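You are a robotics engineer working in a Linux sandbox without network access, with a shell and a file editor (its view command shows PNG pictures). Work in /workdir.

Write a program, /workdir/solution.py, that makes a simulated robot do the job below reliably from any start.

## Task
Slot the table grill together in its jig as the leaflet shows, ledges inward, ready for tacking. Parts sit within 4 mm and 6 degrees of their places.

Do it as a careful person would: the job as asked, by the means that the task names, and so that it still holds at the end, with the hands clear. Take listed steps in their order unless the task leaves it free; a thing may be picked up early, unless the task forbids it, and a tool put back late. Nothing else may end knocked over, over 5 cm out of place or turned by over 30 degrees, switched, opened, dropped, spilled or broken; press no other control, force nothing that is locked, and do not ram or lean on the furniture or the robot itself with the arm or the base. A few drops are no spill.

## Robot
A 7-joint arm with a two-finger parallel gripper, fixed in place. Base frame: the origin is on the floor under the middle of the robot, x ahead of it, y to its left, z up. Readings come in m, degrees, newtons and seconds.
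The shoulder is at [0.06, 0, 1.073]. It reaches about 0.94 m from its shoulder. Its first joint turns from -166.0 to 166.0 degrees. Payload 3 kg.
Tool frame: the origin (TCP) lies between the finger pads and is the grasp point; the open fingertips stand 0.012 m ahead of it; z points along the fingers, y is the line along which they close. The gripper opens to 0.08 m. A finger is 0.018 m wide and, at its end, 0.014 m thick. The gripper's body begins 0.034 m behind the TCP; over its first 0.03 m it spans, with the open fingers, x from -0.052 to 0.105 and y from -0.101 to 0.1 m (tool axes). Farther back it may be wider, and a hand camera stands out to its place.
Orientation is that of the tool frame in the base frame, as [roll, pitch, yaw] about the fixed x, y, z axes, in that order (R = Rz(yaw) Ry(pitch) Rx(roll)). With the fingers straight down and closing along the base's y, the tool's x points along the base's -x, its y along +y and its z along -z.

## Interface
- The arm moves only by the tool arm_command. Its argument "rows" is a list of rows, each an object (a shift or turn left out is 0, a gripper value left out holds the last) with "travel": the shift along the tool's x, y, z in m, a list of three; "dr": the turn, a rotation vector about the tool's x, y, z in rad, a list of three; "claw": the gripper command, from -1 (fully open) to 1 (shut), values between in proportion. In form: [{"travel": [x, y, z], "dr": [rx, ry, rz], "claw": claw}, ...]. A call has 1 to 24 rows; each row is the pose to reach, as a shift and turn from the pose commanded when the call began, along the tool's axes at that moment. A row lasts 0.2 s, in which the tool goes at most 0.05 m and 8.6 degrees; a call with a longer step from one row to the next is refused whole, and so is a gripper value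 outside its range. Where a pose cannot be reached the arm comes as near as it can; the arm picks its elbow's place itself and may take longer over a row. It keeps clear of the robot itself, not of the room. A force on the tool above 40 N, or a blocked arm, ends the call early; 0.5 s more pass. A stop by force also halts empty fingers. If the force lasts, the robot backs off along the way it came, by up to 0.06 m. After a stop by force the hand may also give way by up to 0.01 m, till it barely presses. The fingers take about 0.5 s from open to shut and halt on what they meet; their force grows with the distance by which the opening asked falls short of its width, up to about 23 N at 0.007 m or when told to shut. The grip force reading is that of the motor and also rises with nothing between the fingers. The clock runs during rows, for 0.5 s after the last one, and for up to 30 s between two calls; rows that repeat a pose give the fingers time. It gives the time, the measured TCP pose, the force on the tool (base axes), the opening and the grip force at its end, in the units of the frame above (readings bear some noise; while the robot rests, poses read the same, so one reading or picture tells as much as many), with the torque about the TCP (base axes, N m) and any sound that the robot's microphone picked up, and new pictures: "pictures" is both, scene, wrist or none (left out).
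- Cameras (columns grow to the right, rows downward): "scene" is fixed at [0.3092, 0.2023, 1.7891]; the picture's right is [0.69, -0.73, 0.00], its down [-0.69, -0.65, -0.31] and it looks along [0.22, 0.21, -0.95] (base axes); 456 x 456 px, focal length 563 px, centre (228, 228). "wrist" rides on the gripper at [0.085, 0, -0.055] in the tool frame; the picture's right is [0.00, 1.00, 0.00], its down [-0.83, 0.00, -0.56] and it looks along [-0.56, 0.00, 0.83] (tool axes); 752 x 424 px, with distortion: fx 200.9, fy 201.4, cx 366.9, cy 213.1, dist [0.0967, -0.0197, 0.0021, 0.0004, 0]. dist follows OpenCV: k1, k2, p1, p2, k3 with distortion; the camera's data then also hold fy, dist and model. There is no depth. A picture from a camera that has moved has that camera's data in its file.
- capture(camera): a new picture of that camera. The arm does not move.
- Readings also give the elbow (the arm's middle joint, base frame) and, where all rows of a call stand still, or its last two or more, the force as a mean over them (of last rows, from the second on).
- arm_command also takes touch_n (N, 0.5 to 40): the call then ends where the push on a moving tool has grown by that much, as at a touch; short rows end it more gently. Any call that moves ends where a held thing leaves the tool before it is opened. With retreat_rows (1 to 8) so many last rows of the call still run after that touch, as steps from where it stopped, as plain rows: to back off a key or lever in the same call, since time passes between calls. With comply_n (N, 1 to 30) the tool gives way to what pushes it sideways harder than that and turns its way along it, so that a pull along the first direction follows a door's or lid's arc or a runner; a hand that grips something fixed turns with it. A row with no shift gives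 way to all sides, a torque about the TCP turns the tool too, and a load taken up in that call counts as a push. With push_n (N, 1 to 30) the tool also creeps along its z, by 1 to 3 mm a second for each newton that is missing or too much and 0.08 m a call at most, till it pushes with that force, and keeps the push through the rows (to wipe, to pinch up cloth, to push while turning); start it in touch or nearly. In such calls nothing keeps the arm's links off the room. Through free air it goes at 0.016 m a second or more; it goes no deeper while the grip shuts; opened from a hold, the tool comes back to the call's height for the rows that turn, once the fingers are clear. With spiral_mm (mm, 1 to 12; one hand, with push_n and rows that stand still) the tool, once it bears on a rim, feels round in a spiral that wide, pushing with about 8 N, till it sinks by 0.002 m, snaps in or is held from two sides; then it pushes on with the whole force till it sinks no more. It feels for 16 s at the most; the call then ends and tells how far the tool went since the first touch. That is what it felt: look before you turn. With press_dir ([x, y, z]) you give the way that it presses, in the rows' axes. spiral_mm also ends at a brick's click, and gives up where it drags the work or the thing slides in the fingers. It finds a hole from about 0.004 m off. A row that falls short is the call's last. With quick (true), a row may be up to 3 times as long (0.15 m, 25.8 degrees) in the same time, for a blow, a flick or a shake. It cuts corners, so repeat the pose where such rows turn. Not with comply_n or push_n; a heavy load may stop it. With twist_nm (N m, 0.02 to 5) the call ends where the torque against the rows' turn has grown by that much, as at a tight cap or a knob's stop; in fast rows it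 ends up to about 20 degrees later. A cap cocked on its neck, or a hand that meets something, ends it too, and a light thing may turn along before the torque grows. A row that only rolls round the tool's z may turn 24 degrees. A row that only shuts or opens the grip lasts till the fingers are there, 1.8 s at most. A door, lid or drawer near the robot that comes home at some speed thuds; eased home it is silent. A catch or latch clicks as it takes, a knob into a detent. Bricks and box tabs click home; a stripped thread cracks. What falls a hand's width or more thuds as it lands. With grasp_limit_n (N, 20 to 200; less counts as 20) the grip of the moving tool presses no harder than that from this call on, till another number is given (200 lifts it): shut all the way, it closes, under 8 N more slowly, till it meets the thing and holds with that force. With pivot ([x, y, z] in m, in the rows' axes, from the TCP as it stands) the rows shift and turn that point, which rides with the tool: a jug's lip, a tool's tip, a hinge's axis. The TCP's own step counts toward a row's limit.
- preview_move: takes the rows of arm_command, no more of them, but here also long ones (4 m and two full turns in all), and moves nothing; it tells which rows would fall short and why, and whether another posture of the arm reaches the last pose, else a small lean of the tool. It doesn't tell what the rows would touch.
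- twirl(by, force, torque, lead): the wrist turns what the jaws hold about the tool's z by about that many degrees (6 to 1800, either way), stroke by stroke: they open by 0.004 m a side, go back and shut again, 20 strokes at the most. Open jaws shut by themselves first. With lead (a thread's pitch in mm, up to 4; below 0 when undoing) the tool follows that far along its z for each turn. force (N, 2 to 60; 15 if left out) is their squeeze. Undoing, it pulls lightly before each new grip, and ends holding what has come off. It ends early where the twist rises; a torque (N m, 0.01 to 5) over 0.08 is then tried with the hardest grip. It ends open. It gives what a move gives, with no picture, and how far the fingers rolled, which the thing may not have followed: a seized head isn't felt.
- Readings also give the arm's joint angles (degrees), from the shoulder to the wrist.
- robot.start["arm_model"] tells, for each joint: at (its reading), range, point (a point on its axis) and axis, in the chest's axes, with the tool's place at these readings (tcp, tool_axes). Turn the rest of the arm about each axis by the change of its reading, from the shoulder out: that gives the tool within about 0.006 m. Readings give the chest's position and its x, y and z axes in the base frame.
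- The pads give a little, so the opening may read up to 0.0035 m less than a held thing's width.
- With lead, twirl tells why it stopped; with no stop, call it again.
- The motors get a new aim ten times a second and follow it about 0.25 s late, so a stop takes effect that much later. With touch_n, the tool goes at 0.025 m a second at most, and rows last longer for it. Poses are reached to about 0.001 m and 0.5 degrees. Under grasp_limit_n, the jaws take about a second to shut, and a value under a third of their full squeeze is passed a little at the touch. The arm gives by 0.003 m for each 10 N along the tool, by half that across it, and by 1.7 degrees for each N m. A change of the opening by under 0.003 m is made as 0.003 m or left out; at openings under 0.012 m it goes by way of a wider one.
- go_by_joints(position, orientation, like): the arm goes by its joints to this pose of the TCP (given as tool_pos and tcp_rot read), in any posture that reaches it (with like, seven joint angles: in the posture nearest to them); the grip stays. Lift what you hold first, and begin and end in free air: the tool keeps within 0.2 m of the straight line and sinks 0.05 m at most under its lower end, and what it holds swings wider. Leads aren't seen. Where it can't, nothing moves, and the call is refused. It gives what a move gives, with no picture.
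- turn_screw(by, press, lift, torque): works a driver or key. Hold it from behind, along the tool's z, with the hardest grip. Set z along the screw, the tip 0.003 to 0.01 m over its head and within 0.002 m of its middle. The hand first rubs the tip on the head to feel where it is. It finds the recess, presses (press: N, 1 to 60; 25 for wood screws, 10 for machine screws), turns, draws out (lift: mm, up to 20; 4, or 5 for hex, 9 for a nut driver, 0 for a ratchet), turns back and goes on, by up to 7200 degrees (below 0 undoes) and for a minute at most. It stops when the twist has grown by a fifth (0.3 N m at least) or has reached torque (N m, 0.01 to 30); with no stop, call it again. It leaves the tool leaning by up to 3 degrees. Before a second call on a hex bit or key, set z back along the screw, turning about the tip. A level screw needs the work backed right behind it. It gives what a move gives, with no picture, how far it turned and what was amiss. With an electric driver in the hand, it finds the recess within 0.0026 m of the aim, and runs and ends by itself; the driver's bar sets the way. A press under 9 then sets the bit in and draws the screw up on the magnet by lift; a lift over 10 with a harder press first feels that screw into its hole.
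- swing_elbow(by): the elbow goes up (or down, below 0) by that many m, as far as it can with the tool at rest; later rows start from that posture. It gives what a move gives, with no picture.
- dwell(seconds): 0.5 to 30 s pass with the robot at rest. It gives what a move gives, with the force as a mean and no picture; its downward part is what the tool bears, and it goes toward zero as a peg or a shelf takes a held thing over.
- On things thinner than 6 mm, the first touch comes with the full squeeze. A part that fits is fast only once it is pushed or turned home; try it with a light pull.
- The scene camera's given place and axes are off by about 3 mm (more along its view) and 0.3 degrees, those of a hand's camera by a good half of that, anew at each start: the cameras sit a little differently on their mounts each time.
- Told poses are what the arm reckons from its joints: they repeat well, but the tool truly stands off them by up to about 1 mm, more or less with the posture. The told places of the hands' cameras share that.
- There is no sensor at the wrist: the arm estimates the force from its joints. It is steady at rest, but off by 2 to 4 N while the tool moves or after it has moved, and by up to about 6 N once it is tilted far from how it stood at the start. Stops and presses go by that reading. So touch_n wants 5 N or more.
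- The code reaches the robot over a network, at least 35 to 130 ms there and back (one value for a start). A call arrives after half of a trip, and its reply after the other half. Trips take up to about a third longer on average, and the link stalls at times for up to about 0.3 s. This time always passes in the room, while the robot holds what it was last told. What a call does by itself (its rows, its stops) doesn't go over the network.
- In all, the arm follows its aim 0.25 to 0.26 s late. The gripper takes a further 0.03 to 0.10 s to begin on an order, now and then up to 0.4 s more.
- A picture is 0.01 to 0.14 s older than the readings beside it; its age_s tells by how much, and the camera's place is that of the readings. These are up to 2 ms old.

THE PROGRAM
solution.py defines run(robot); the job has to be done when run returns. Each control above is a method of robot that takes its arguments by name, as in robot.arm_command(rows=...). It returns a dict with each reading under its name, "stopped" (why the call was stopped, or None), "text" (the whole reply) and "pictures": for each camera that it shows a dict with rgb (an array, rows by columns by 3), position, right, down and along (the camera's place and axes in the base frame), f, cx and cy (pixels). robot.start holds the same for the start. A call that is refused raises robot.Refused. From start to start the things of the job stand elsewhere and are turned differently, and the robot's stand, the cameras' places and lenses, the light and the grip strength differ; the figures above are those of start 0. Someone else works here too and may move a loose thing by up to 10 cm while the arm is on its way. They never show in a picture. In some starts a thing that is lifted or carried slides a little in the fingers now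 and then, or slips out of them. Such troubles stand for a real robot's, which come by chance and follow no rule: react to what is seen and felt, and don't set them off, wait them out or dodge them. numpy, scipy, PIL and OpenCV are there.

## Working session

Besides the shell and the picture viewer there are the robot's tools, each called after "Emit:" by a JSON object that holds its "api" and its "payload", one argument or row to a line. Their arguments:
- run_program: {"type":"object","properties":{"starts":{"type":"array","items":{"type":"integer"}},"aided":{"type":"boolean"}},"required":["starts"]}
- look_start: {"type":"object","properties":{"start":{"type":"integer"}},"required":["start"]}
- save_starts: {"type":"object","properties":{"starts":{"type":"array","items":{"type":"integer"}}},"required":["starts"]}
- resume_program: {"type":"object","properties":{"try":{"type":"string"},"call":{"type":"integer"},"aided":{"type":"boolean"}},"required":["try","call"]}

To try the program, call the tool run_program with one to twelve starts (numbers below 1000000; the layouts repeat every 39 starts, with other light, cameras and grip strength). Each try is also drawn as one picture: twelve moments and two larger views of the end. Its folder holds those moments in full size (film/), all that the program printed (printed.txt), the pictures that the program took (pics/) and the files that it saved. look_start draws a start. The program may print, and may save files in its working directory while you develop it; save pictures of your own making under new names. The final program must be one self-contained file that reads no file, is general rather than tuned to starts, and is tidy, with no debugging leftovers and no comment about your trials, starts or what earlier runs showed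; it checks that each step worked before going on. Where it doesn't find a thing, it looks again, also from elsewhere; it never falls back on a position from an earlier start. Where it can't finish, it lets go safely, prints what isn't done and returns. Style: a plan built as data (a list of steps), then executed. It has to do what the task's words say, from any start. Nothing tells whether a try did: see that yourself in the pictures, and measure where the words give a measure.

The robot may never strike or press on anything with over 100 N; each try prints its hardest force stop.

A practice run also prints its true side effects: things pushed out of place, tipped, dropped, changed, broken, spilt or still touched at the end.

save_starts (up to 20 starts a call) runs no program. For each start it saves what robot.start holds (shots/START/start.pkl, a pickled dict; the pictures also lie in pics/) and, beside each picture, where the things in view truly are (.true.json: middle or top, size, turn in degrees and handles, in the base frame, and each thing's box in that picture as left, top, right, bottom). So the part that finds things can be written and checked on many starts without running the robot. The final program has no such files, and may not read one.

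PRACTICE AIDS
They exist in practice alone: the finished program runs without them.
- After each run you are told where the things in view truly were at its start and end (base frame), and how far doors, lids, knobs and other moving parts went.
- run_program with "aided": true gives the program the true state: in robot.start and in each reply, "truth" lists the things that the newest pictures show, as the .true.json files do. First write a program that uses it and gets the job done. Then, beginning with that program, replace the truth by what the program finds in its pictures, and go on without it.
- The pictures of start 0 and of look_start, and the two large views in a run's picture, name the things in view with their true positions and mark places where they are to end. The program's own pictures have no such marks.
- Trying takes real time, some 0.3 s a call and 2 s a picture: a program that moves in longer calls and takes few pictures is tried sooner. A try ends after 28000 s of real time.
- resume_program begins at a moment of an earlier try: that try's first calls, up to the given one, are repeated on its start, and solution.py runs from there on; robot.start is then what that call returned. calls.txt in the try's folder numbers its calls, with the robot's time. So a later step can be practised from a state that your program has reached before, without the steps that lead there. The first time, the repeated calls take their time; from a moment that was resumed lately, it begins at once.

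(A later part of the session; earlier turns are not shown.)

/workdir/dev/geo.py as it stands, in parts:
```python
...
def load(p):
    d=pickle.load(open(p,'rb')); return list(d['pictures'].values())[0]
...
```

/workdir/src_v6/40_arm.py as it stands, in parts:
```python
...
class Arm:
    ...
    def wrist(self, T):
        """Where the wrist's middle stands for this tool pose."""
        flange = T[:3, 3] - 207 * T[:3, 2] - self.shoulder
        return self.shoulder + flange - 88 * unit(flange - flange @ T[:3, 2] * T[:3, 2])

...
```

View /workdir/runs/053_start527/film.png

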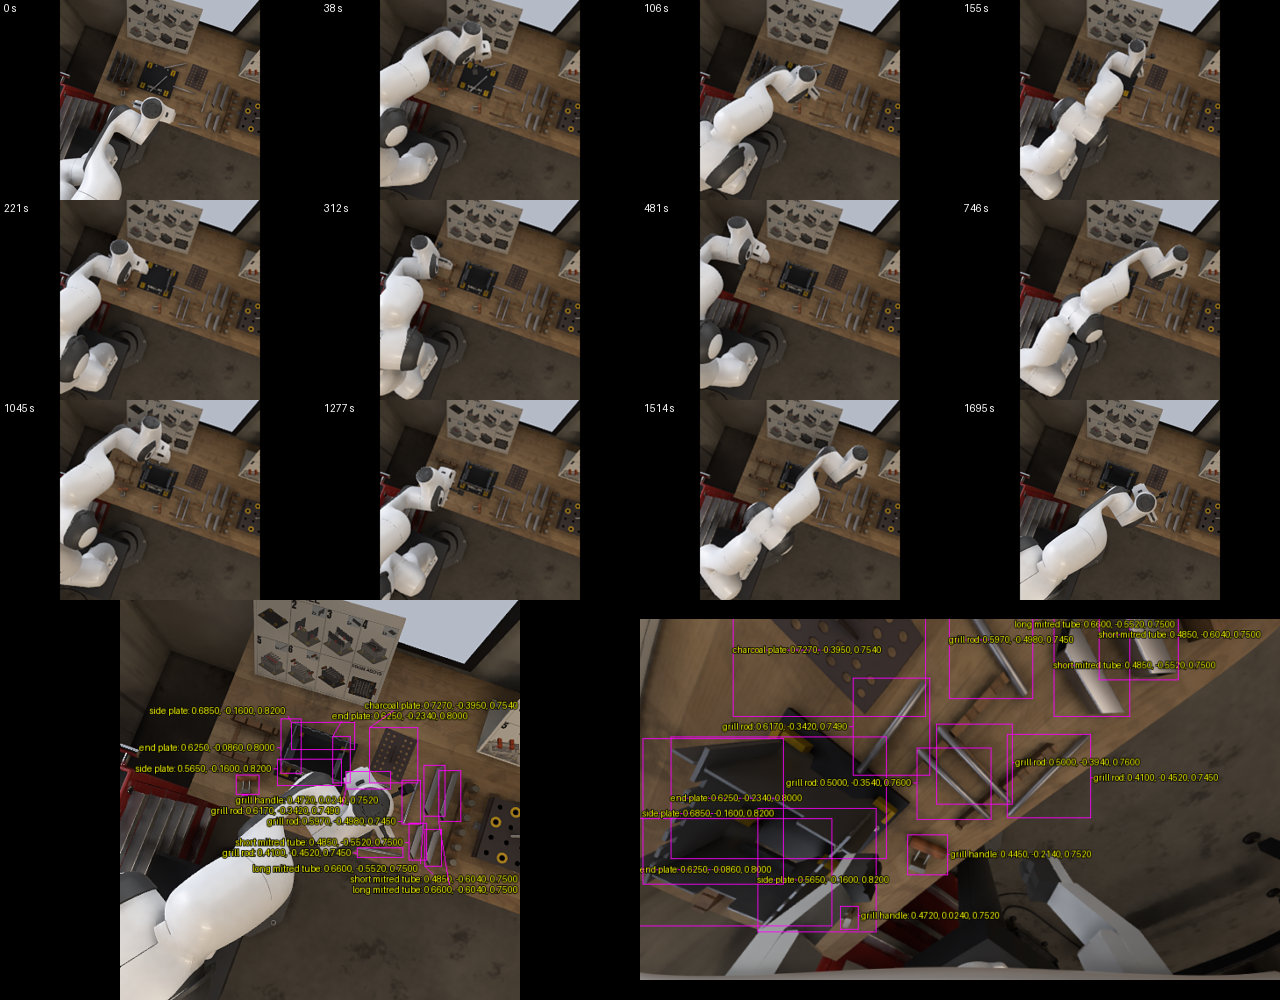

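View /workdir/runs/053_start524/film.png

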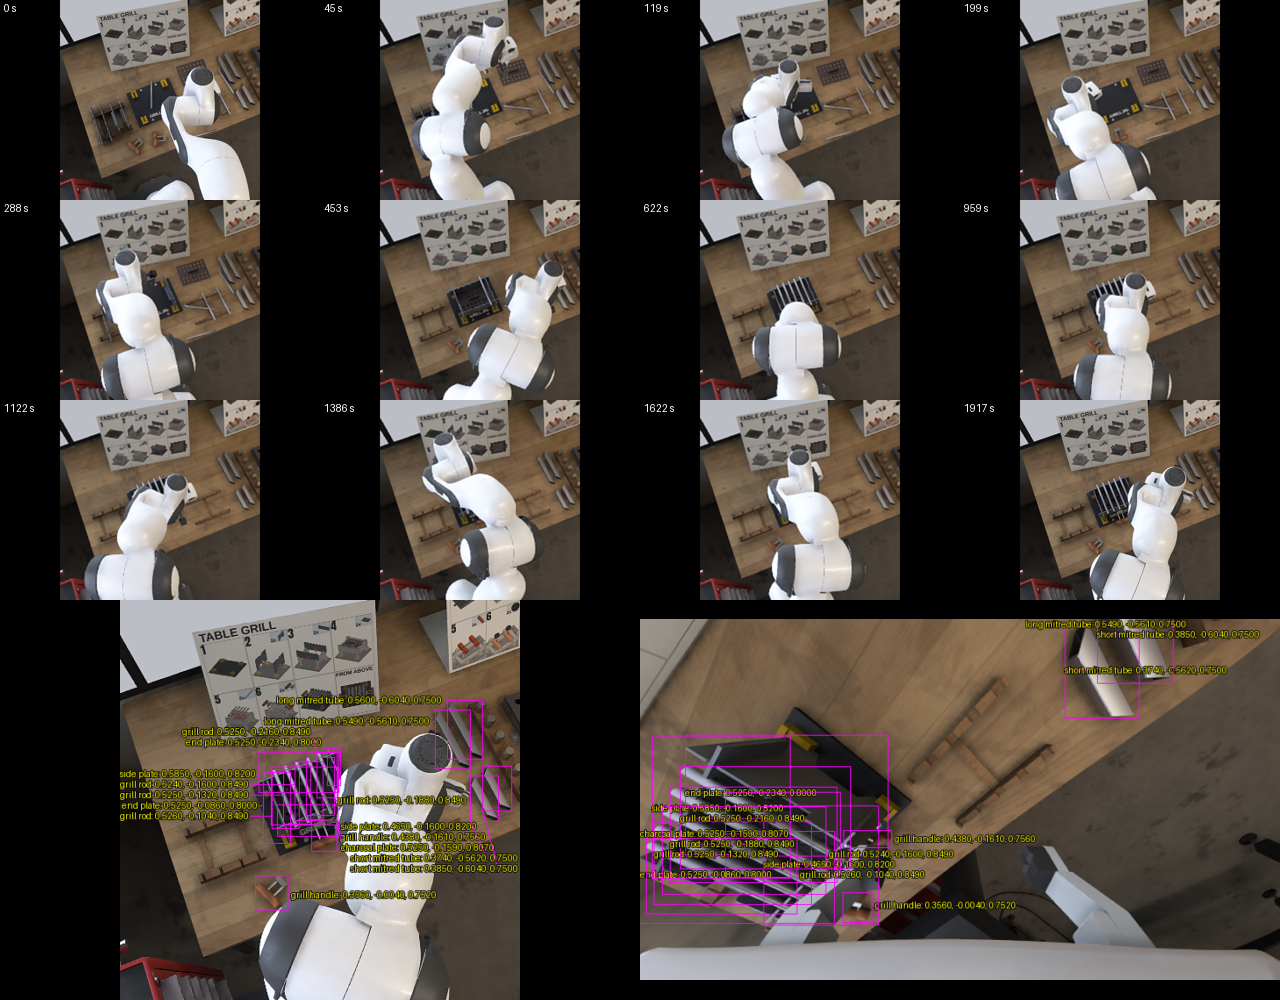

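```bash
cd /workdir && cat src/20_views.py | head -150; cat src/30_find.py; cat dev/d.py; cat runs/053_start527/pics/$(ls runs/053_start527/pics | grep wrist.json | sed -n 30p)
```

```text
# ---------------------------------------------------------------- pictures

MOUNT = pose((85, 0, -55.3), pitch=-34.21) @ pose(yaw=90)
CLEAR_ROWS = 398


def camera_axes(picture):
    return Rotation.from_matrix(np.array([picture[k] for k in ('right', 'down', 'along')]).T).as_matrix()


@cache
def pixel_rays(size, fx, fy, cx, cy, *distortion):
    """The direction of each pixel, in the camera's axes."""
    pixels = np.indices(size, np.float32)[::-1].reshape(2, -1).T
    flat = cv2.undistortPoints(pixels[:, None], np.array([[fx, 0, cx], [0, fy, cy], [0, 0, 1]]), np.array(distortion))
    return np.insert(flat.reshape(*size, 2), 2, 1, 2)


def hidden(points, eye, mesh):
    """Which points lie behind a face of the mesh."""
    rays, corners = points - eye, mesh - eye
    walls = np.cross(corners, np.roll(corners, -1, 1))
    volume = np.sum(walls[:, 0] * corners[:, 2], 1)
    a, b, c = (rays @ (walls[:, k] * np.sign(volume)[:, None]).T for k in range(3))
    nearer = (a + b + c) * (1 - 0.6 / norm(rays, axis=1))[:, None] > abs(volume) + 1e-9
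    return ((a >= 0) & (b >= 0) & (c >= 0) & nearer).any(1)


class View:
    """A picture with its camera's pose, and the fingers that stand in it."""

    def __init__(self, picture, camera, tool=None, gap=80):
        self.rgb, self.camera, self.tool, self.gap = picture['rgb'], camera, tool, gap
        self.focal = np.array([picture['f'], picture.get('fy', picture['f'])])
        self.centre = np.array([picture['cx'], picture['cy']])
        self.distortion = np.array(picture.get('dist', np.zeros(5)), float)

    @property
    def eye(self):
        return self.camera[:3, 3]

    @cached_property
    def colour(self):
        return self.rgb.astype(np.float32)

    @property
    def rays(self):
        return pixel_rays(self.rgb.shape[:2], *self.focal, *self.centre, *self.distortion)

    @cached_property
    def wood(self):
        """The colour of the bench's wood in this picture."""
        pixels, inside = self.project(lattice(range(-240, 130, 6), range(-360, 340, 6))[:, :3])
        red, green, blue = samples = self.colour[tuple(np.round(pixels[inside]).astype(int).T[::-1])].T
        wooden = (red > 1.2 * blue) & (green > 0.7 * red) & (green > 1.08 * blue) & (red > 35)
        wooden &= blue < 1.15 * red * np.percentile((blue / (red + 1))[wooden] if wooden.any() else 1, 30)
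        return np.median(samples.T[wooden] if wooden.any() else [(90, 70, 50)], 0).astype(np.float32)

    def tint(self, pixels):
        """The colours of pixels as multiples of that of the wood."""
        return cv2.remap(self.colour, pixels, None, cv2.INTER_LINEAR) / self.wood

    @cached_property
    def bare(self):
        """The pixels that show the bench's wood."""
        red, green, blue = cv2.GaussianBlur(self.colour / self.wood, None, 0.7).transpose(2, 0, 1) + 0.05
        return ((blue < 1.2 * red) & (green > 0.92 * red)).astype(np.uint8)

    @cached_property
    def fingers(self):
        return Thing(draw_fingers(self.gap), self.tool)

    def project(self, points):
        """Pixels of points, and whether they are in the picture."""
        local = apply(inv(self.camera), points)
        depth = np.maximum(local[..., 2], 0.1)
        x, y = local[..., 0] / depth, local[..., 1] / depth
        k1, k2, p1, p2 = self.distortion[:4]
        r2 = np.minimum(x * x + y * y, 4)
        gain = 1 + k1 * r2 + k2 * r2 * r2
        bent = np.stack([x * gain + 2 * p1 * x * y + p2 * (r2 + 2 * x * x),
                         y * gain + 2 * p2 * x * y + p1 * (r2 + 2 * y * y)], -1)
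        pixels = np.clip(bent * self.focal + self.centre, -4000, 4000)
        inside = (depth > 10) & (r2 < 3) & (pixels > 5).all(-1)
        return pixels, inside & (pixels < (self.rgb.shape[1] - 6, CLEAR_ROWS)).all(-1)

    def ground(self, rows, columns, height):
        """Where the rays of pixels meet a level plane."""
        rays = self.rays[rows, columns] @ self.camera[:3, :3].T
        return self.eye + rays * ((height - self.eye[2]) / np.minimum(rays[:, 2:], -1e-3))

    def covered(self, things):
        """The pixels that the fingers or these things fill."""
        mask = np.zeros(self.rgb.shape[:2], np.uint8)
        for thing in (self.fingers, *things):
            corners, inside = self.project(thing.mesh)
            for face in np.round(corners[inside.any(1)]).astype(np.int32):
                cv2.fillConvexPoly(mask, face, 1)
        return cv2.dilate(mask, np.ones((5, 5)))

    def outline(self, thing, others=(), spacing=4):
        """Points and directions along the edges of a thing that this view shows."""
        lines = apply(thing.pose, thing.shape.lines(apply(inv(thing.pose), self.eye)))
        length = norm(np.diff(self.project(lines)[0], axis=1)[:, 0], axis=1)
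        counts = np.where(length > 1.2, np.clip(np.round(length / spacing), 1, 80), 0).astype(int)
        lines = np.repeat(lines, counts, 0)
        along = np.concatenate([(np.arange(n) + 0.5) / max(n, 1) for n in counts])[:, None]
        points = lines[:, 0] + along * (lines[:, 1] - lines[:, 0])
        seen = self.project(points)[1]
        for blocker in (thing, self.fingers, *others):
            seen[seen] = ~hidden(points[seen], self.eye, blocker.mesh)
        return points[seen], unit(lines[seen, 1] - lines[seen, 0])

    def match(self, points, directions, reach):
        """For edge points: the way to the picture's edge, its weight, and the pixels per mm moved."""
        pixels = self.project(points)[0]
        along = unit(self.project(points + 0.1 * directions)[0] - pixels)
        across = along[:, ::-1] * (-1, 1)
        slope = np.sum((self.project(points[:, None] + 0.01 * np.eye(3))[0] - pixels[:, None])
                       * across[:, None], -1) / 0.01
        steps = span(np.ceil(reach) + 2, 0.5)
        line = pixels[:, None] + steps[:, None] * across[:, None]
        profile = sum(cv2.remap(self.colour, (line + k * along[:, None]).astype(np.float32), None, cv2.INTER_CUBIC)
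                      for k in (-1, 0, 1)) / 3
        change = norm(profile[:, 2:] - profile[:, :-2], axis=2) * 4.6 / np.sqrt(profile.mean((1, 2)) + 10)[:, None]
        before, here, after = change[:, :-2], change[:, 1:-1], change[:, 2:]
        strength = np.where((here >= before) & (here > after) & (here > 4), here, 0)
        way = steps[2:-2] + 0.25 * (before - after) / np.minimum(before - 2 * here + after, -1e-6) * (strength > 0)
        best = np.argmax(np.minimum(strength, 40) * np.exp(-0.5 * (way / (0.6 * reach)) ** 2), 1)[:, None]
        way, strength = np.take_along_axis(way, best, 1)[:, 0], np.take_along_axis(strength, best, 1)[:, 0]
        weight = np.minimum(strength / 12, 1) * (abs(way) < reach) / (1 + (way / (0.4 * reach)) ** 2)
        return way, weight, slope

    @cached_property
    def edges(self):
        """For eight directions, how clearly an edge runs that way near each pixel."""
        smooth = cv2.GaussianBlur(16 * np.sqrt(self.colour + 8), None, 0.7)
        dx, dy = cv2.Sobel(smooth, -1, 1, 0) / 4, cv2.Sobel(smooth, -1, 0, 1) / 4
        maps = []
        for turn in np.arange(8) * np.pi / 8:
            across = norm(dy * np.cos(turn) - dx * np.sin(turn), axis=2)
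            along = norm(dx * np.cos(turn) + dy * np.sin(turn), axis=2)
            clear = np.clip((across - 1.5 * along - 3) / 25, 0, 1).astype(np.float32)
            maps.append(np.round(255 * cv2.GaussianBlur(clear, None, 1.1)).astype(np.uint8))
        return np.array(maps)


def screw(points, slope, T):
    """Pixels per mm and per degree that the frame T moves, carrying the points."""
    return np.c_[slope @ T[:3, :3], np.radians(np.cross(points - T[:3, 3], slope) @ T[:3, :3])]
# ---------------------------------------------------------------- finding things

BENCH_HEIGHT = 740


def guess_jig(view):
    """The jig's rough pose in the base frame from its four yellow blocks, or None."""
    red, green, blue = cv2.GaussianBlur(view.rgb.astype(np.float32), None, 0.8).transpose(2, 0, 1) + 4
    yellow = (green > 1.9 * blue) & (green > 0.6 * red) & (green < 1.1 * red) & (green > 25)
    rows, columns = np.nonzero(yellow)
    if len(rows) < 50:
        return None
    points = view.ground(rows, columns, BENCH_HEIGHT + 18)[:, :2]
    cells = np.round(points[norm(points, axis=1) < 1000] / 3).astype(int) + 340
    plan = np.zeros((680, 680), np.uint8)
    plan[cells[:, 1], cells[:, 0]] = 1
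    plan = cv2.morphologyEx(plan, cv2.MORPH_CLOSE, np.ones((5, 5)))
    stats, middles = cv2.connectedComponentsWithStats(plan)[2:]
    blocks = (middles[(stats[:, 4] > 35) & (stats[:, 4] < 300)] - 340) * 3
    corners = np.array(list(itertools.product((70, -70), (80, -80))), float)
    best, least = None, 30
    for a, b in itertools.permutations(blocks, 2):
        T = pose(np.r_[(a + b) / 2, BENCH_HEIGHT], heading(a - b) - heading(corners[0]))
        misses = norm(apply(T, np.c_[corners, np.zeros(4)])[:, None, :2] - blocks, axis=2).min(1)
        if misses.sum() < least and T[:2, 0] @ T[:2, 3] > 0:
            best, least = T, misses.sum()
    return best


CELL = 1.5
GLINT_HEIGHT = 2.0
RACK_FLOOR = 6
LEAST_SCORE, SURE_SCORE = 0.17, 0.55
CARD_SLOPE, CARD_WIDTH = 2.8, 250
LOW_LEVELS = [(2, 0), (8, 22)]
ALL_LEVELS = LOW_LEVELS + [(36, 46), (50, 62), (85, 270)]
ON_BENCH = (8, 8, 0.3, 0.3, 0.3, 5)
STANDING = (8, 5, 1, 3, 1, 3)


def mean(layer, length, width=CELL, x=0, y=0):
    """Means over a box of this length and width that lies (x, y) off each cell."""
    odd = [2 * int(size / CELL / 2) + 1 for size in (width, length)]
    return np.roll(cv2.blur(layer, odd), (-round(x / CELL), -round(y / CELL)), (0, 1))


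def bar(layer, length, width, full):
    """How well a light bar of this size along x stands out from both its sides, all along it."""
    smooth = mean(layer, 12)
    sides = [np.min([mean(smooth, CELL, y=side * (width / 2 + k)) for k in (1, 2.5, 4)], 0) for side in (1, -1)]
    ridge = np.clip((mean(smooth, CELL, width / 2) - 1.3 * np.maximum(np.maximum(*sides), 0)) / full, -0.3, 1)
    thirds = [mean(ridge, length / 3, x=k * length / 3) for k in (-1, 0, 1)]
    return (np.mean(thirds, 0) + np.min(thirds, 0)) / 2


def steel(layer):
    return layer[..., 2] - layer[..., 0]


def redness(layer):
    return 1 - (layer[..., 1] + 0.05) / (layer[..., 0] + 0.05)


def depth_in(outline, points):
    """How far points lie inside a convex outline."""
    inward = unit(np.roll(outline, -1, 0) - outline)[:, ::-1] * (1, -1)
    inward *= np.sign(np.sum(inward * (outline.mean(0) - outline), 1))[:, None]
    return (points @ inward.T - np.sum(inward * outline, 1)).min(-1)


def footprint(points):
    return cv2.convexHull(np.float32(points[:, :2]))[:, 0]


def solidity(views, thing):
    """The share of a thing's surface at which no view shows bare wood."""
    points = thing.cloud[::11]
    through = np.zeros(len(points), bool)
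    for view in views:
        pixels, inside = view.project(points)
        columns, rows = np.round(pixels[inside]).astype(int).T
        through[inside] |= cv2.erode(view.bare, np.ones((5, 5)))[rows, columns] > 0
    return 1 - through.mean()


def trace_rod(views, T, others, slack=20):
    """Fit a rod by its light body, for its glints would mislead a fit by single edges."""
    along, across = span(99, 1.5), span(13, 0.5)
    body = abs(along) < 70
    masks = [view.covered([thing for thing in others if thing.shape in (ROD, HANDLE)]) for view in views]
    for reach in (5, 4, 3, 2):
        normal, pull = np.diag([1, 0.05, 0.05, 100, 0.05, 0.05]), np.zeros(6)
        profile, cover = np.zeros(len(along)), np.full(len(along), 1e-3)
        for view, mask in zip(views, masks):
            axis = apply(T, np.outer(along, (1, 0, 0)))
            side = unit(np.cross(T[:3, 0], T[:3, 3] - view.eye))
            pixels, inside = view.project(axis[:, None] + across[:, None] * side)
            pixels = pixels.astype(np.float32)
            inside = (inside & (cv2.remap(mask, pixels, None, cv2.INTER_NEAREST) == 0))[:, 10:-10].all(1)
            for plate in (thing for thing in others if thing.shape in (*PLATES, CHARCOAL)):
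                inside &= ~hidden(axis + 6 * unit(view.eye - axis), view.eye, plate.mesh)
            strip = np.sqrt(np.clip(steel(view.tint(pixels)), 0.03, 0.8))
            rise = np.roll(strip, -3, 1) - np.roll(strip, 3, 1)
            left, right = np.roll(rise, 10, 1), -np.roll(rise, -10, 1)
            sharpness = inside * (150 / norm(axis - view.eye, axis=1)) ** 2
            ridge = np.minimum(strip[:, 26] - strip[:, 10:17].min(1), strip[:, 26] - strip[:, 36:43].min(1))
            profile, cover = profile + sharpness * np.clip(ridge / 0.2, 0, 1), cover + sharpness
            for piece in np.array_split(np.flatnonzero(body), 7):
                if inside[piece].all():
                    match = np.sqrt(np.maximum(left[piece].mean(0), 0) * np.maximum(right[piece].mean(0), 0))
                    match = (match * (abs(across) <= reach)) ** 4
                    weight = min(match.max() ** 0.25 / 0.2, 1) * sharpness[piece].mean()
                    row = screw(axis[piece].mean(0)[None], side[None], T)[0]
                    normal += weight * np.outer(row, row)
                    pull += weight * row * (match @ across) / (match.sum() + 1e-12)
        step = np.linalg.solve(normal, pull)
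        seen = profile / cover
        shifts = span(slack, 0.25)
        evidence = (seen - np.median(seen[body]) / 2) * (cover > 0.05)
        fits = np.clip((75 - abs(along - shifts[:, None])) / 3 + 0.5, 0, 1) @ evidence
        step[0] = shifts[np.argmax(fits - 0.01 * abs(shifts))]
        T = T @ nudge(step)
    T = level_rod(shifted(T, z=-GLINT_HEIGHT * (len(views) > 1)))
    return Thing(ROD, level_rod(centre_rod(views, T, others, 16)), seen[body].mean())


def fit_rod(views, T, others):
    """Trace a rod, and anew from there for as long as a doubtful fit gets better."""
    rod = trace_rod(views, T, others)
    while 0.3 < rod.score < 0.9 and (again := trace_rod(views, rod.pose, others)).score > rod.score + 0.03:
        rod = again
    return rod


def centre_rod(views, T, others, reach):
    """Put a rod right along its axis, by the first sharp break in its shading toward either end."""
    along, shifts, turn = np.arange(66 - reach, 80 + reach, 0.25), span(reach, 0.25), np.radians(span(45, 7.5))
    total = -0.005 * abs(shifts)
    for view, end in itertools.product(views, (1, -1)):
        facing = unit(apply(inv(T), view.eye) * (0, 1, 1))
        ring = 5 * (np.outer(np.cos(turn), facing) + np.outer(np.sin(turn), np.cross((1, 0, 0), facing)))
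        points = apply(T, np.outer(end * along, (1, 0, 0))[:, None] + ring)
        pixels, inside = view.project(points)
        seen = inside.all(1) & ~np.any([hidden(points[:, 6], view.eye, thing.mesh) for thing in (view.fingers, *others)], 0)
        scale = max(norm(np.diff(view.project(apply(T, np.outer((74 * end, 75 * end), (1, 0, 0))))[0], axis=0)), 0.01)
        half = int(np.clip(round(3.6 / scale), 2, 12))
< truncated lines 297-364 >
...ef layer(self, height):
        if height not in self.layers:
            total, weights = np.float32(1e-6), np.float32(1e-6)
            for view, pixels, weight in self.samples(height):
                total = total + view.tint(pixels) * weight[..., None]
                weights = weights + weight
            self.layers[height] = total / weights[..., None]
        return self.layers[height]

    def sightings(self, height):
        """The cells at this height through which some view sees bare wood, and those where one sees else."""
        bare = other = False
        for view, pixels, weight in self.samples(height):
            wood = (cv2.remap(view.bare, pixels, None, cv2.INTER_NEAREST) > 0) & (view.tint(pixels).max(2) > 0.2)
            bare, other = bare | wood & (weight > 0.002), other | ~wood & (weight > 0.0002)
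        return bare, other

    def bench(self):
        """The corners of the bench top, to which the jig is bolted square."""
        red, green, blue = self.layer(0).transpose(2, 0, 1)
        wood = (green > 0.55) & (green > 0.9 * red) & (blue < 1.2 * red)
        (near, far), (right, left) = (np.flatnonzero(count > count.max() / 4)[[0, -1]]
                                      for count in (wood.sum(1), wood.sum(0)))
        return self.cells[[near, near, far, far], [right, left, left, right]]

    def clutter(self, bench, levels):
        """Points on whatever else stands on the bench; levels pairs heights to look at with heights to assume."""
        filled, heights = depth_in(bench, self.cells) > 6, np.zeros(self.cells.shape[:2])
        for outline in (footprint(thing.cloud) for thing in self.known if thing.shape is PLATE_RACK):
            filled &= np.array([depth_in(outline, row) < -20 for row in self.cells])
        bare, other = self.sightings(19)
        tops = ndimage.binary_opening(filled & ~bare & other, np.ones((2, 2)))
        for level, top in levels:
            bare, other = self.sightings(level)
            filled &= ~bare & (other | (level > 20))
            cores = cv2.morphologyEx(filled.astype(np.uint8), cv2.MORPH_OPEN, np.ones((5, 5)))
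            filled &= cv2.dilate(cores, np.ones((5, 5) if level < 20 else (1, 1))) > 0
            heights[filled] = top
        heights[ndimage.binary_dilation(heights > 0, np.ones((3, 3)), 6, tops) & (heights == 0)] = 22
        for outline in cv2.findContours(np.uint8(heights > 40), cv2.RETR_EXTERNAL, cv2.CHAIN_APPROX_SIMPLE)[0]:
            if CELL * np.ptp(outline[:, 0, 0]) > CARD_WIDTH:
                card = cv2.fillConvexPoly(np.zeros(heights.shape, np.uint8), cv2.convexHull(outline), 1) > 0
                heights[card] = CARD_SLOPE * CELL * np.cumsum(card, 0)[card] + 3
        points = [lifted(self.cells[::2, ::2][heights[::2, ::2] > 0], 'xy', 12)]
        for level in (4, 12, *range(21, 270, 8)):
            solid = (heights >= level).astype(np.uint8)
            rim = self.cells[solid > cv2.erode(solid, np.ones((3, 3)))]
            points.append(lifted(rim[::1 if level < 25 else 3], 'xy', level))
        return np.vstack(points)

    def sweep(self, feature, respond, heights, turns, least, spacing, most):
        """Poses at which respond(), tried at all these heights and turns, peaks above least."""
        shape = self.cells.shape[:2]
        size = int(np.hypot(*shape))
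        best, found = np.zeros(shape, np.float32), np.zeros((*shape, 2))
        for height in heights:
            layer = feature(self.layer(height))
            for turn in turns:
                warp = cv2.getRotationMatrix2D((shape[1] / 2, shape[0] / 2), -turn, 1)
                warp[:, 2] += (size - shape[1]) / 2, (size - shape[0]) / 2
                response = cv2.warpAffine(respond(cv2.warpAffine(layer, warp, (size, size))), warp, shape[::-1],
                                          flags=cv2.INTER_LINEAR | cv2.WARP_INVERSE_MAP)
                found[response > best] = height, turn
                best = np.maximum(best, response)
        poses = []
        while best.max() > least and len(poses) < most:
            cell = np.unravel_index(np.argmax(best), shape)
            poses.append(pose(np.r_[self.cells[cell], found[cell][0]], found[cell][1]))
            best[(abs((self.cells - self.cells[cell]) @ poses[-1][:2, :2]) < spacing).all(2)] = 0
        return poses

    def nearest(self, T, count=5):
        return nearest_views(self.views, T[:3, 3], count)

    def settle(self, guesses, steps, spread):
        """The best fit around these guesses, marked down where bare wood shows through steel."""
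        views = self.nearest(guesses[0].pose)
        guesses = [better for guess in guesses for better in search(views, guess, steps, self.known)]
        thing = best_fit(views, guesses, spread, self.known, reaches=(3, 2, 1.5))
        if thing.shape is not ROD_RACK:
            thing.score *= np.clip((solidity(views, thing) - 0.55) / 0.25, 0, 1)
        return thing

    def rods(self):
        rods = []
        for T in self.sweep(steel, lambda layer: bar(layer, 150, 10, 0.3), (5, 11, 17, 22), range(0, 180, 3),
                            0.22, (100, 9), 10):
            rod = fit_rod(self.nearest(T, 7), T, [*self.known, *rods])
            if rod.score > 0.5:
                rods.append(rod)
        return rods

    def handles(self):
        def feature(layer):
            return np.dstack([np.clip((redness(layer) - 0.1) / 0.12, 0, 1), np.clip(steel(layer) / 0.2, 0, 1)])

        def respond(layer):
            red, grey = layer[..., 0].copy(), layer[..., 1].copy()
            ends = mean(red, 14, 10, 44, 46) + mean(red, 14, 10, 44, -46)
            return (mean(red, 16, 66, 44) - ends - mean(red, 6, 66, 25)) * (0.6 + 0.4 * mean(grey, 34, 26, 11))

        steps = lattice(span(6, 1.5), span(6, 1.5), rz=span(9, 3))
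        poses = self.sweep(feature, respond, [14], range(0, 360, 6), 0.45, (110, 45), 4)
        return [self.settle([Thing(HANDLE, shifted(T, z=-14))], steps, ON_BENCH) for T in poses]

    def charcoal_plates(self):
        def respond(layer):
            rim = [mean(layer, 140, 6, y=side * 51) - mean(layer, 140, 6, y=side * 62) for side in (1, -1)]
            rim += [mean(layer, 6, 100, side * 71) - mean(layer, 6, 100, side * 82) for side in (1, -1)]
            return np.mean(rim, 0) * mean(layer, 130, 24)

        steps = lattice(span(4.5, 1.5), span(4.5, 1.5), rz=span(4, 1))
        poses = self.sweep(lambda layer: np.clip(steel(layer) / 0.2, 0, 1), respond, [3], range(0, 180, 4),
                           0.35, (90, 90), 2)
        return [self.settle([Thing(CHARCOAL, shifted(T, z=-3))], steps, ON_BENCH) for T in poses]

    def plate_racks(self):
        """The plate rack, found by the light top edge of a plate that stands in it."""
        plates = []
        for shape in (END, SIDE):
            length, height = np.ptp(shape.cloud, axis=0)[[0, 2]]
            for T in self.sweep(steel, lambda layer: bar(layer, length, 3, 0.15), [RACK_FLOOR + height],
                                range(0, 180, 3), 0.15, (150, 15), 10):
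                if solidity(self.nearest(T), Thing(shape, shifted(T, z=-height))) > 0.6:
                    plates.append(self.standing(shape, shifted(T, z=-height)))
        racks = []
        for plate in sorted(plates, key=lambda plate: -plate.score)[:1]:
            for slit in SLITS:
                guess = Thing(PLATE_RACK, pose(apply(plate.pose, (0, -slit, 0)) * (1, 1, 0), heading(plate.pose[:, 0])))
                guess.score = np.mean([max(self.standing(shape, T).score for shape in (END, SIDE)) for T in slits(guess)])
                racks.append(guess)
        return racks

    def standing(self, shape, T):
        steps = lattice(span(36, 1.5), span(3, 1.5), rz=span(1, 1))
        return self.settle([Thing(shape, T @ pose(yaw=turn)) for turn in (0, 180)[:1 + (shape is END)]], steps, STANDING)

    @cached_property
    def racked_plates(self):
        """For each slit of the rack the plate that fits there best."""
        return [max((self.standing(shape, T) for shape in (END, SIDE)), key=lambda plate: plate.score)
                for rack in self.known if rack.shape is PLATE_RACK for T in slits(rack)]

    def rod_racks(self):
        def respond(layer):
            return np.minimum(*(mean(layer, 9, 175, x) - (mean(layer, 6, 175, x - 12) + mean(layer, 6, 175, x + 12)) / 2
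                                for x in (55, -55)))

        steps = lattice(span(4.5, 1.5), span(15, 1.5), rz=span(2, 1))
        poses = self.sweep(lambda layer: np.clip(redness(layer) / 0.1, 0, 1), respond, [17], range(0, 180, 3),
                           0.2, (150, 150), 2)
        return [self.settle([Thing(ROD_RACK, shifted(T, z=-17))], steps, ON_BENCH) for T in poses]

    def find(self, shape):
        """The things of this shape that lie or stand as they are meant to, the surest first."""
        finders = {ROD: self.rods, HANDLE: self.handles, CHARCOAL: self.charcoal_plates, ROD_RACK: self.rod_racks,
                   PLATE_RACK: self.plate_racks}
        things = finders[shape]() if shape in finders else self.racked_plates
        return sorted((thing for thing in things if thing.shape is shape and thing.score > LEAST_SCORE),
                      key=lambda thing: -thing.score)


import sys,pickle,glob,time,os; sys.path.insert(0,'/workdir/dev')
from prog import *
import prog
np.set_printoptions(suppress=True,precision=2,linewidth=190)
def unpack(d):
    return View(dict(d['pic'],rgb=cv2.imdecode(d['png'],1)),d['camera'],d['tool'],d['gap'])
def survey(s):
    d=pickle.load(open(sorted(glob.glob(f'/workdir/runs/*_start{s}/survey.pkl'))[-1],'rb')); d['views']=[unpack(v) for v in d['views']]
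    j,m=calibrate(d['views'][:7],np.eye(4)); d['frame']=d['frame']@j.pose; d['mount']=m
    for v in d['views']: v.tool=inv(j.pose)@v.tool; v.camera=v.tool@m
    return d
def overlay(view,things,others=(),K=2,crop=True,size=(900,600),gain=1.3):
    im=cv2.convertScaleAbs(cv2.resize(view.rgb[:,:,::-1],None,fx=K,fy=K,interpolation=cv2.INTER_CUBIC),alpha=gain); all_=[]
    for t in things:
        X,D=view.outline(t,[o for o in others if o is not t])
        if not len(X): continue
        w=view.match(X,D,1.5)[1]; uv=view.project(X)[0]; all_.append(uv)
        for q,ww in zip(uv,w): cv2.circle(im,tuple(np.round((q+0.5)*K-0.5).astype(int).tolist()),max(1,K//2),(0,255,0) if ww>0.3 else (0,0,255),-1)
    if crop and all_:
        uv=np.vstack(all_); lo=np.maximum(uv.min(0)-15,0).astype(int)*K; hi=(uv.max(0)+15).astype(int)*K; im=im[lo[1]:hi[1],lo[0]:hi[0]]
    return fitin(im,size)
def fitin(im,size):
    k=min(size[0]/im.shape[1],size[1]/im.shape[0]); im=cv2.resize(im,None,fx=k,fy=k,interpolation=cv2.INTER_AREA); c=np.zeros((size[1],size[0],3),np.uint8); c[:im.shape[0],:im.shape[1]]=im[:size[1],:size[0]]; return c
def show(ims,n=2,name='a'):
    ims=list(ims)
    while len(ims)%n: ims.append(0*ims[0])
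    cv2.imwrite(f'/workdir/v/{name}.png',np.vstack([np.hstack(ims[i:i+n]) for i in range(0,len(ims),n)]))
NAMES={'grill rod':(ROD,(0,0,0)),'grill handle':(HANDLE,(24.5,0,12)),'charcoal plate':(CHARCOAL,(0,0,14)),'end plate':(END,(0,6,52.5)),'side plate':(SIDE,(0,0,32.5))}
def truth_of(d,shape):
    out=[]
    for t in d['truth']:
        if t['name'] in NAMES and NAMES[t['name']][0] is shape: out.append(inv(d['frame'])@pose(np.array(t['centre'])*1000,t.get('yaw',0))@pose(-np.array(NAMES[t['name']][1])))
    return out
def report(d,shape,things):
    TT=truth_of(d,shape); out=[]
    for t in things:
        e=min((offset(T,t.pose) for T in TT),key=lambda e:norm(e[:3]),default=None)
        ok=e is not None and norm(e[:3])<20
        out.append(f"{getattr(t,'strength',0):.2f}/{t.score:.2f}"+(f"[{e[0]:.1f} {e[1]:.1f} {e[2]:.1f} {(heading(t.pose[:,0])-heading(min(TT,key=lambda T:norm(T[:3,3]-t.at))[:,0])+90)%180-90:.1f}]" if ok else f" X({t.at[0]:.0f},{t.at[1]:.0f},{t.at[2]:.0f},{heading(t.pose[:,0]):.0f})"))
    return f'({len(TT)}) '+'  '.join(out)
class Fake:
    def __init__(s): s.start=pickle.load(open('/workdir/shots/0/start.pkl','rb'))
def job_of(d):
    j=Job(Fake(),[p for _,p in PLACES]); j.arm.frame=d['frame']; j.arm.mount=d['mount']; j.take_stock(d['views']); return j
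def planview(j,views,K=1):
    m=Map(views,*BENCH_AREA); im=np.ascontiguousarray(np.clip(m.layer(8)*[120,95,70],0,255).astype(np.uint8)[::-1,::-1,::-1]); top=m.cells[-1,-1]
    px=lambda P:np.round((top-P[:,:2])/CELL).astype(int)
    for z,c in ((21,(0,255,0)),(45,(0,255,255)),(61,(0,128,255)),(101,(0,0,255))):
        q=px(j.clutter[j.clutter[:,2]==z]); im[q[:,0],q[:,1]]=c
    for t in j.things: cv2.polylines(im,[cv2.convexHull(px(t.cloud)[:,::-1].astype(np.int32))],True,(255,0,255))
    cv2.polylines(im,[px(j.bench)[:,::-1].astype(np.int32)],True,(255,255,0))
    return im
SHAPES=dict(JIG=JIG,END=END,SIDE=SIDE,CHARCOAL=CHARCOAL,ROD=ROD,HANDLE=HANDLE,ROD_RACK=ROD_RACK,PLATE_RACK=PLATE_RACK)
def sname(sh): return next(k for k,v in SHAPES.items() if v is sh)
def fp(T): return '('+' '.join(f'{v:.1f}' for v in T[:3,3])+' | '+' '.join(f'{v:.1f}' for v in Rotation.from_matrix(T[:3,:3]).as_euler('ZYX',degrees=True))+')'
def fmt(a): return f'{sname(a.shape)}{fp(a.pose)}s{a.score:.2f}' if isinstance(a,Thing) else '['+', '.join(map(fmt,a))+']'
class Run:
    def __init__(s,name):
        s.dir=sorted(glob.glob(f'/workdir/runs/{name}' if '_' in str(name) else f'/workdir/runs/*_start{name}'))[-1]
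        s.d=pickle.load(open(s.dir+'/views.pkl','rb')); s.raw=s.d['views']; s.frame=s.d['frame']; s.mount=s.d['mount']
    def view(s,n):
        r=s.raw[n]; v=unpack(r); v.tool=inv(s.frame)@r['frame']@v.tool; v.camera=v.tool@s.mount; return v
    def views(s,ns): return [s.view(n) for n in ns]
    def survey(s):
        n=0
        while n<len(s.raw) and s.raw[n]['stack'][0] in('measure_jig','survey') : n+=1
        return s.views([i for i in range(n) if 'spot_jig' not in s.raw[i]['stack']])
    def things(s,n,kinds=('fixtures','loose','fitted')):
        r=s.raw[n]; out=[]
        for k in kinds: out+=[Thing(PLACES[t[0]][1].shape if k=='fitted' else SHAPES[t[0]],t[1]) for t in r[k]]
        return out
    def held(s,n):
        h=s.raw[n]['held'][0]; return Thing(SHAPES[h[0]],s.view(n).tool@h[1])
    def truth(s,n,shape): return truth_of(dict(truth=s.raw[n]['truth'],frame=s.frame),shape)
    def job(s,n):
        j=Job(Fake(),[p for _,p in PLACES]); j.arm.frame=s.frame; j.arm.mount=s.mount; r=s.raw[n]
        j.fixtures=s.things(n,['fixtures']); j.loose=s.things(n,['loose']); j.fitted={PLACES[i][1]:Thing(PLACES[i][1].shape,T) for i,T in r['fitted']}
        j.clutter=r.get('clutter',s.d['clutter']); j.bench=s.d['bench']; j.arm.aim=s.frame@s.view(n).tool; return j
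{"position": [0.5202, -0.0117, 0.9628], "right": [-0.0006, 1.0, 0.0022], "down": [0.8303, -0.0007, 0.5573], "along": [0.5573, 0.0021, -0.8303], "f": 200.9, "cx": 366.9, "cy": 213.1, "fy": 201.4, "dist": [0.0967, -0.0197, 0.0021, 0.0004, 0], "model": "radial", "age_s": 0.05}
```

```bash
cd /workdir && python - <<'E'
import json,glob
for f in sorted(glob.glob('runs/053_start527/pics/*wrist.json'))[:75]:
    d=json.load(open(f)); print(f[-14:],[round(x,3) for x in d['position']], end=' | ')
E
grep -n "def look" -A16 src/40_arm.py; nproc
```

```text
000_wrist.json [0.334, -0.22, 1.044] | 004_wrist.json [0.541, -0.16, 0.995] | 007_wrist.json [0.627, -0.112, 0.999] | 009_wrist.json [0.627, -0.077, 0.946] | 012_wrist.json [0.541, -0.161, 0.945] | 014_wrist.json [0.626, -0.246, 0.945] | 017_wrist.json [0.626, -0.211, 0.999] | 020_wrist.json [0.711, -0.162, 0.946] | 024_wrist.json [0.611, -0.1, 0.999] | 028_wrist.json [0.611, -0.29, 0.998] | 030_wrist.json [0.581, -0.45, 0.998] | 033_wrist.json [0.51, -0.58, 0.985] | 035_wrist.json [0.411, -0.49, 0.999] | 038_wrist.json [0.401, -0.25, 0.999] | 040_wrist.json [0.401, -0.0, 0.999] | 043_wrist.json [0.541, 0.1, 0.999] | 046_wrist.json [0.568, -0.153, 0.999] | 048_wrist.json [0.568, -0.413, 0.999] | 051_wrist.json [0.648, -0.263, 0.94] | 053_wrist.json [0.701, -0.166, 0.94] | 064_wrist.json [0.415, -0.394, 0.845] | 073_wrist.json [0.618, -0.264, 0.94] | 076_wrist.json [0.712, -0.206, 0.94] | 085_wrist.json [0.415, -0.354, 0.856] | 093_wrist.json [0.52, 0.056, 0.962] | 096_wrist.json [0.521, -0.054, 0.962] | 104_wrist.json [0.541, -0.239, 0.939] | 112_wrist.json [0.54, -0.194, 0.966] | 114_wrist.json [0.52, 0.099, 0.962] | 117_wrist.json [0.52, -0.012, 0.963] | 125_wrist.json [0.54, -0.079, 0.938] | 132_wrist.json [0.54, -0.126, 0.965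] | 134_wrist.json [0.519, 0.149, 0.941] | 137_wrist.json [0.519, 0.039, 0.941] | 145_wrist.json [0.685, -0.246, 0.988] | 157_wrist.json [0.726, -0.161, 0.965] | 159_wrist.json [0.689, 0.192, 0.942] | 161_wrist.json [0.69, 0.082, 0.941] | 171_wrist.json [0.565, -0.246, 0.989] | 181_wrist.json [0.695, -0.16, 0.964] | 184_wrist.json [0.641, -0.401, 0.939] | 186_wrist.json [0.611, -0.315, 0.939] | 189_wrist.json [0.611, -0.1, 0.999] | 191_wrist.json [0.612, -0.29, 0.998] | 193_wrist.json [0.582, -0.451, 0.998] | 195_wrist.json [0.511, -0.581, 0.984] | 197_wrist.json [0.412, -0.491, 0.998] | 199_wrist.json [0.402, -0.251, 0.999] | 201_wrist.json [0.401, -0.001, 1.0] | 204_wrist.json [0.541, 0.099, 1.0] | 206_wrist.json [0.511, -0.1, 0.999] | 208_wrist.json [0.511, -0.241, 0.999] | 210_wrist.json [0.568, -0.153, 0.999] | 212_wrist.json [0.568, -0.413, 0.998] | 215_wrist.json [0.612, -0.101, 0.999] | 217_wrist.json [0.611, -0.291, 0.999] | 219_wrist.json [0.582, -0.451, 0.997] | 221_wrist.json [0.511, -0.581, 0.984] | 223_wrist.json [0.412, -0.491, 0.998] | 225_wrist.json [0.402, -0.251, 0.999] | 227_wrist.json [0.401, -0.001, 1.0] | 230_wrist.json [0.541, 0.099, 1.0] | 232_wrist.json [0.511, -0.101, 0.999] | 234_wrist.json [0.512, -0.241, 0.999] | 236_wrist.json [0.568, -0.154, 0.999] | 238_wrist.json [0.569, -0.413, 0.998] | 240_wrist.json [0.696, -0.169, 0.974] | 242_wrist.json [0.697, -0.358, 0.973] | 246_wrist.json [0.665, -0.518, 0.975] | 248_wrist.json [0.605, -0.648, 0.976] | 250_wrist.json [0.495, -0.557, 0.976] | 252_wrist.json [0.485, -0.318, 0.975] | 254_wrist.json [0.485, -0.068, 0.974] | 256_wrist.json [0.626, 0.032, 0.974] | 259_wrist.json [0.642, -0.401, 0.941] | 183:    def look(self):
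184-        """A picture of the hand camera, with the arm at rest."""
185-        self.command([{}], pictures='wrist')
186-        self.check_hold()
187-        picture = self.reading['pictures']['wrist']
188-        tool = inv(self.frame) @ placed(self.told[:3, 3], camera_axes(picture) @ MOUNT[:3, :3].T)
189-        return View(picture, tool @ self.mount, tool, self.gap)
190-
191-    def overview(self):
192-        picture = self.robot.capture(camera='scene')['pictures']['scene']
193-        return View(picture, inv(self.frame) @ placed(np.array(picture['position']) * 1000, camera_axes(picture)))
194-
195-
2
```

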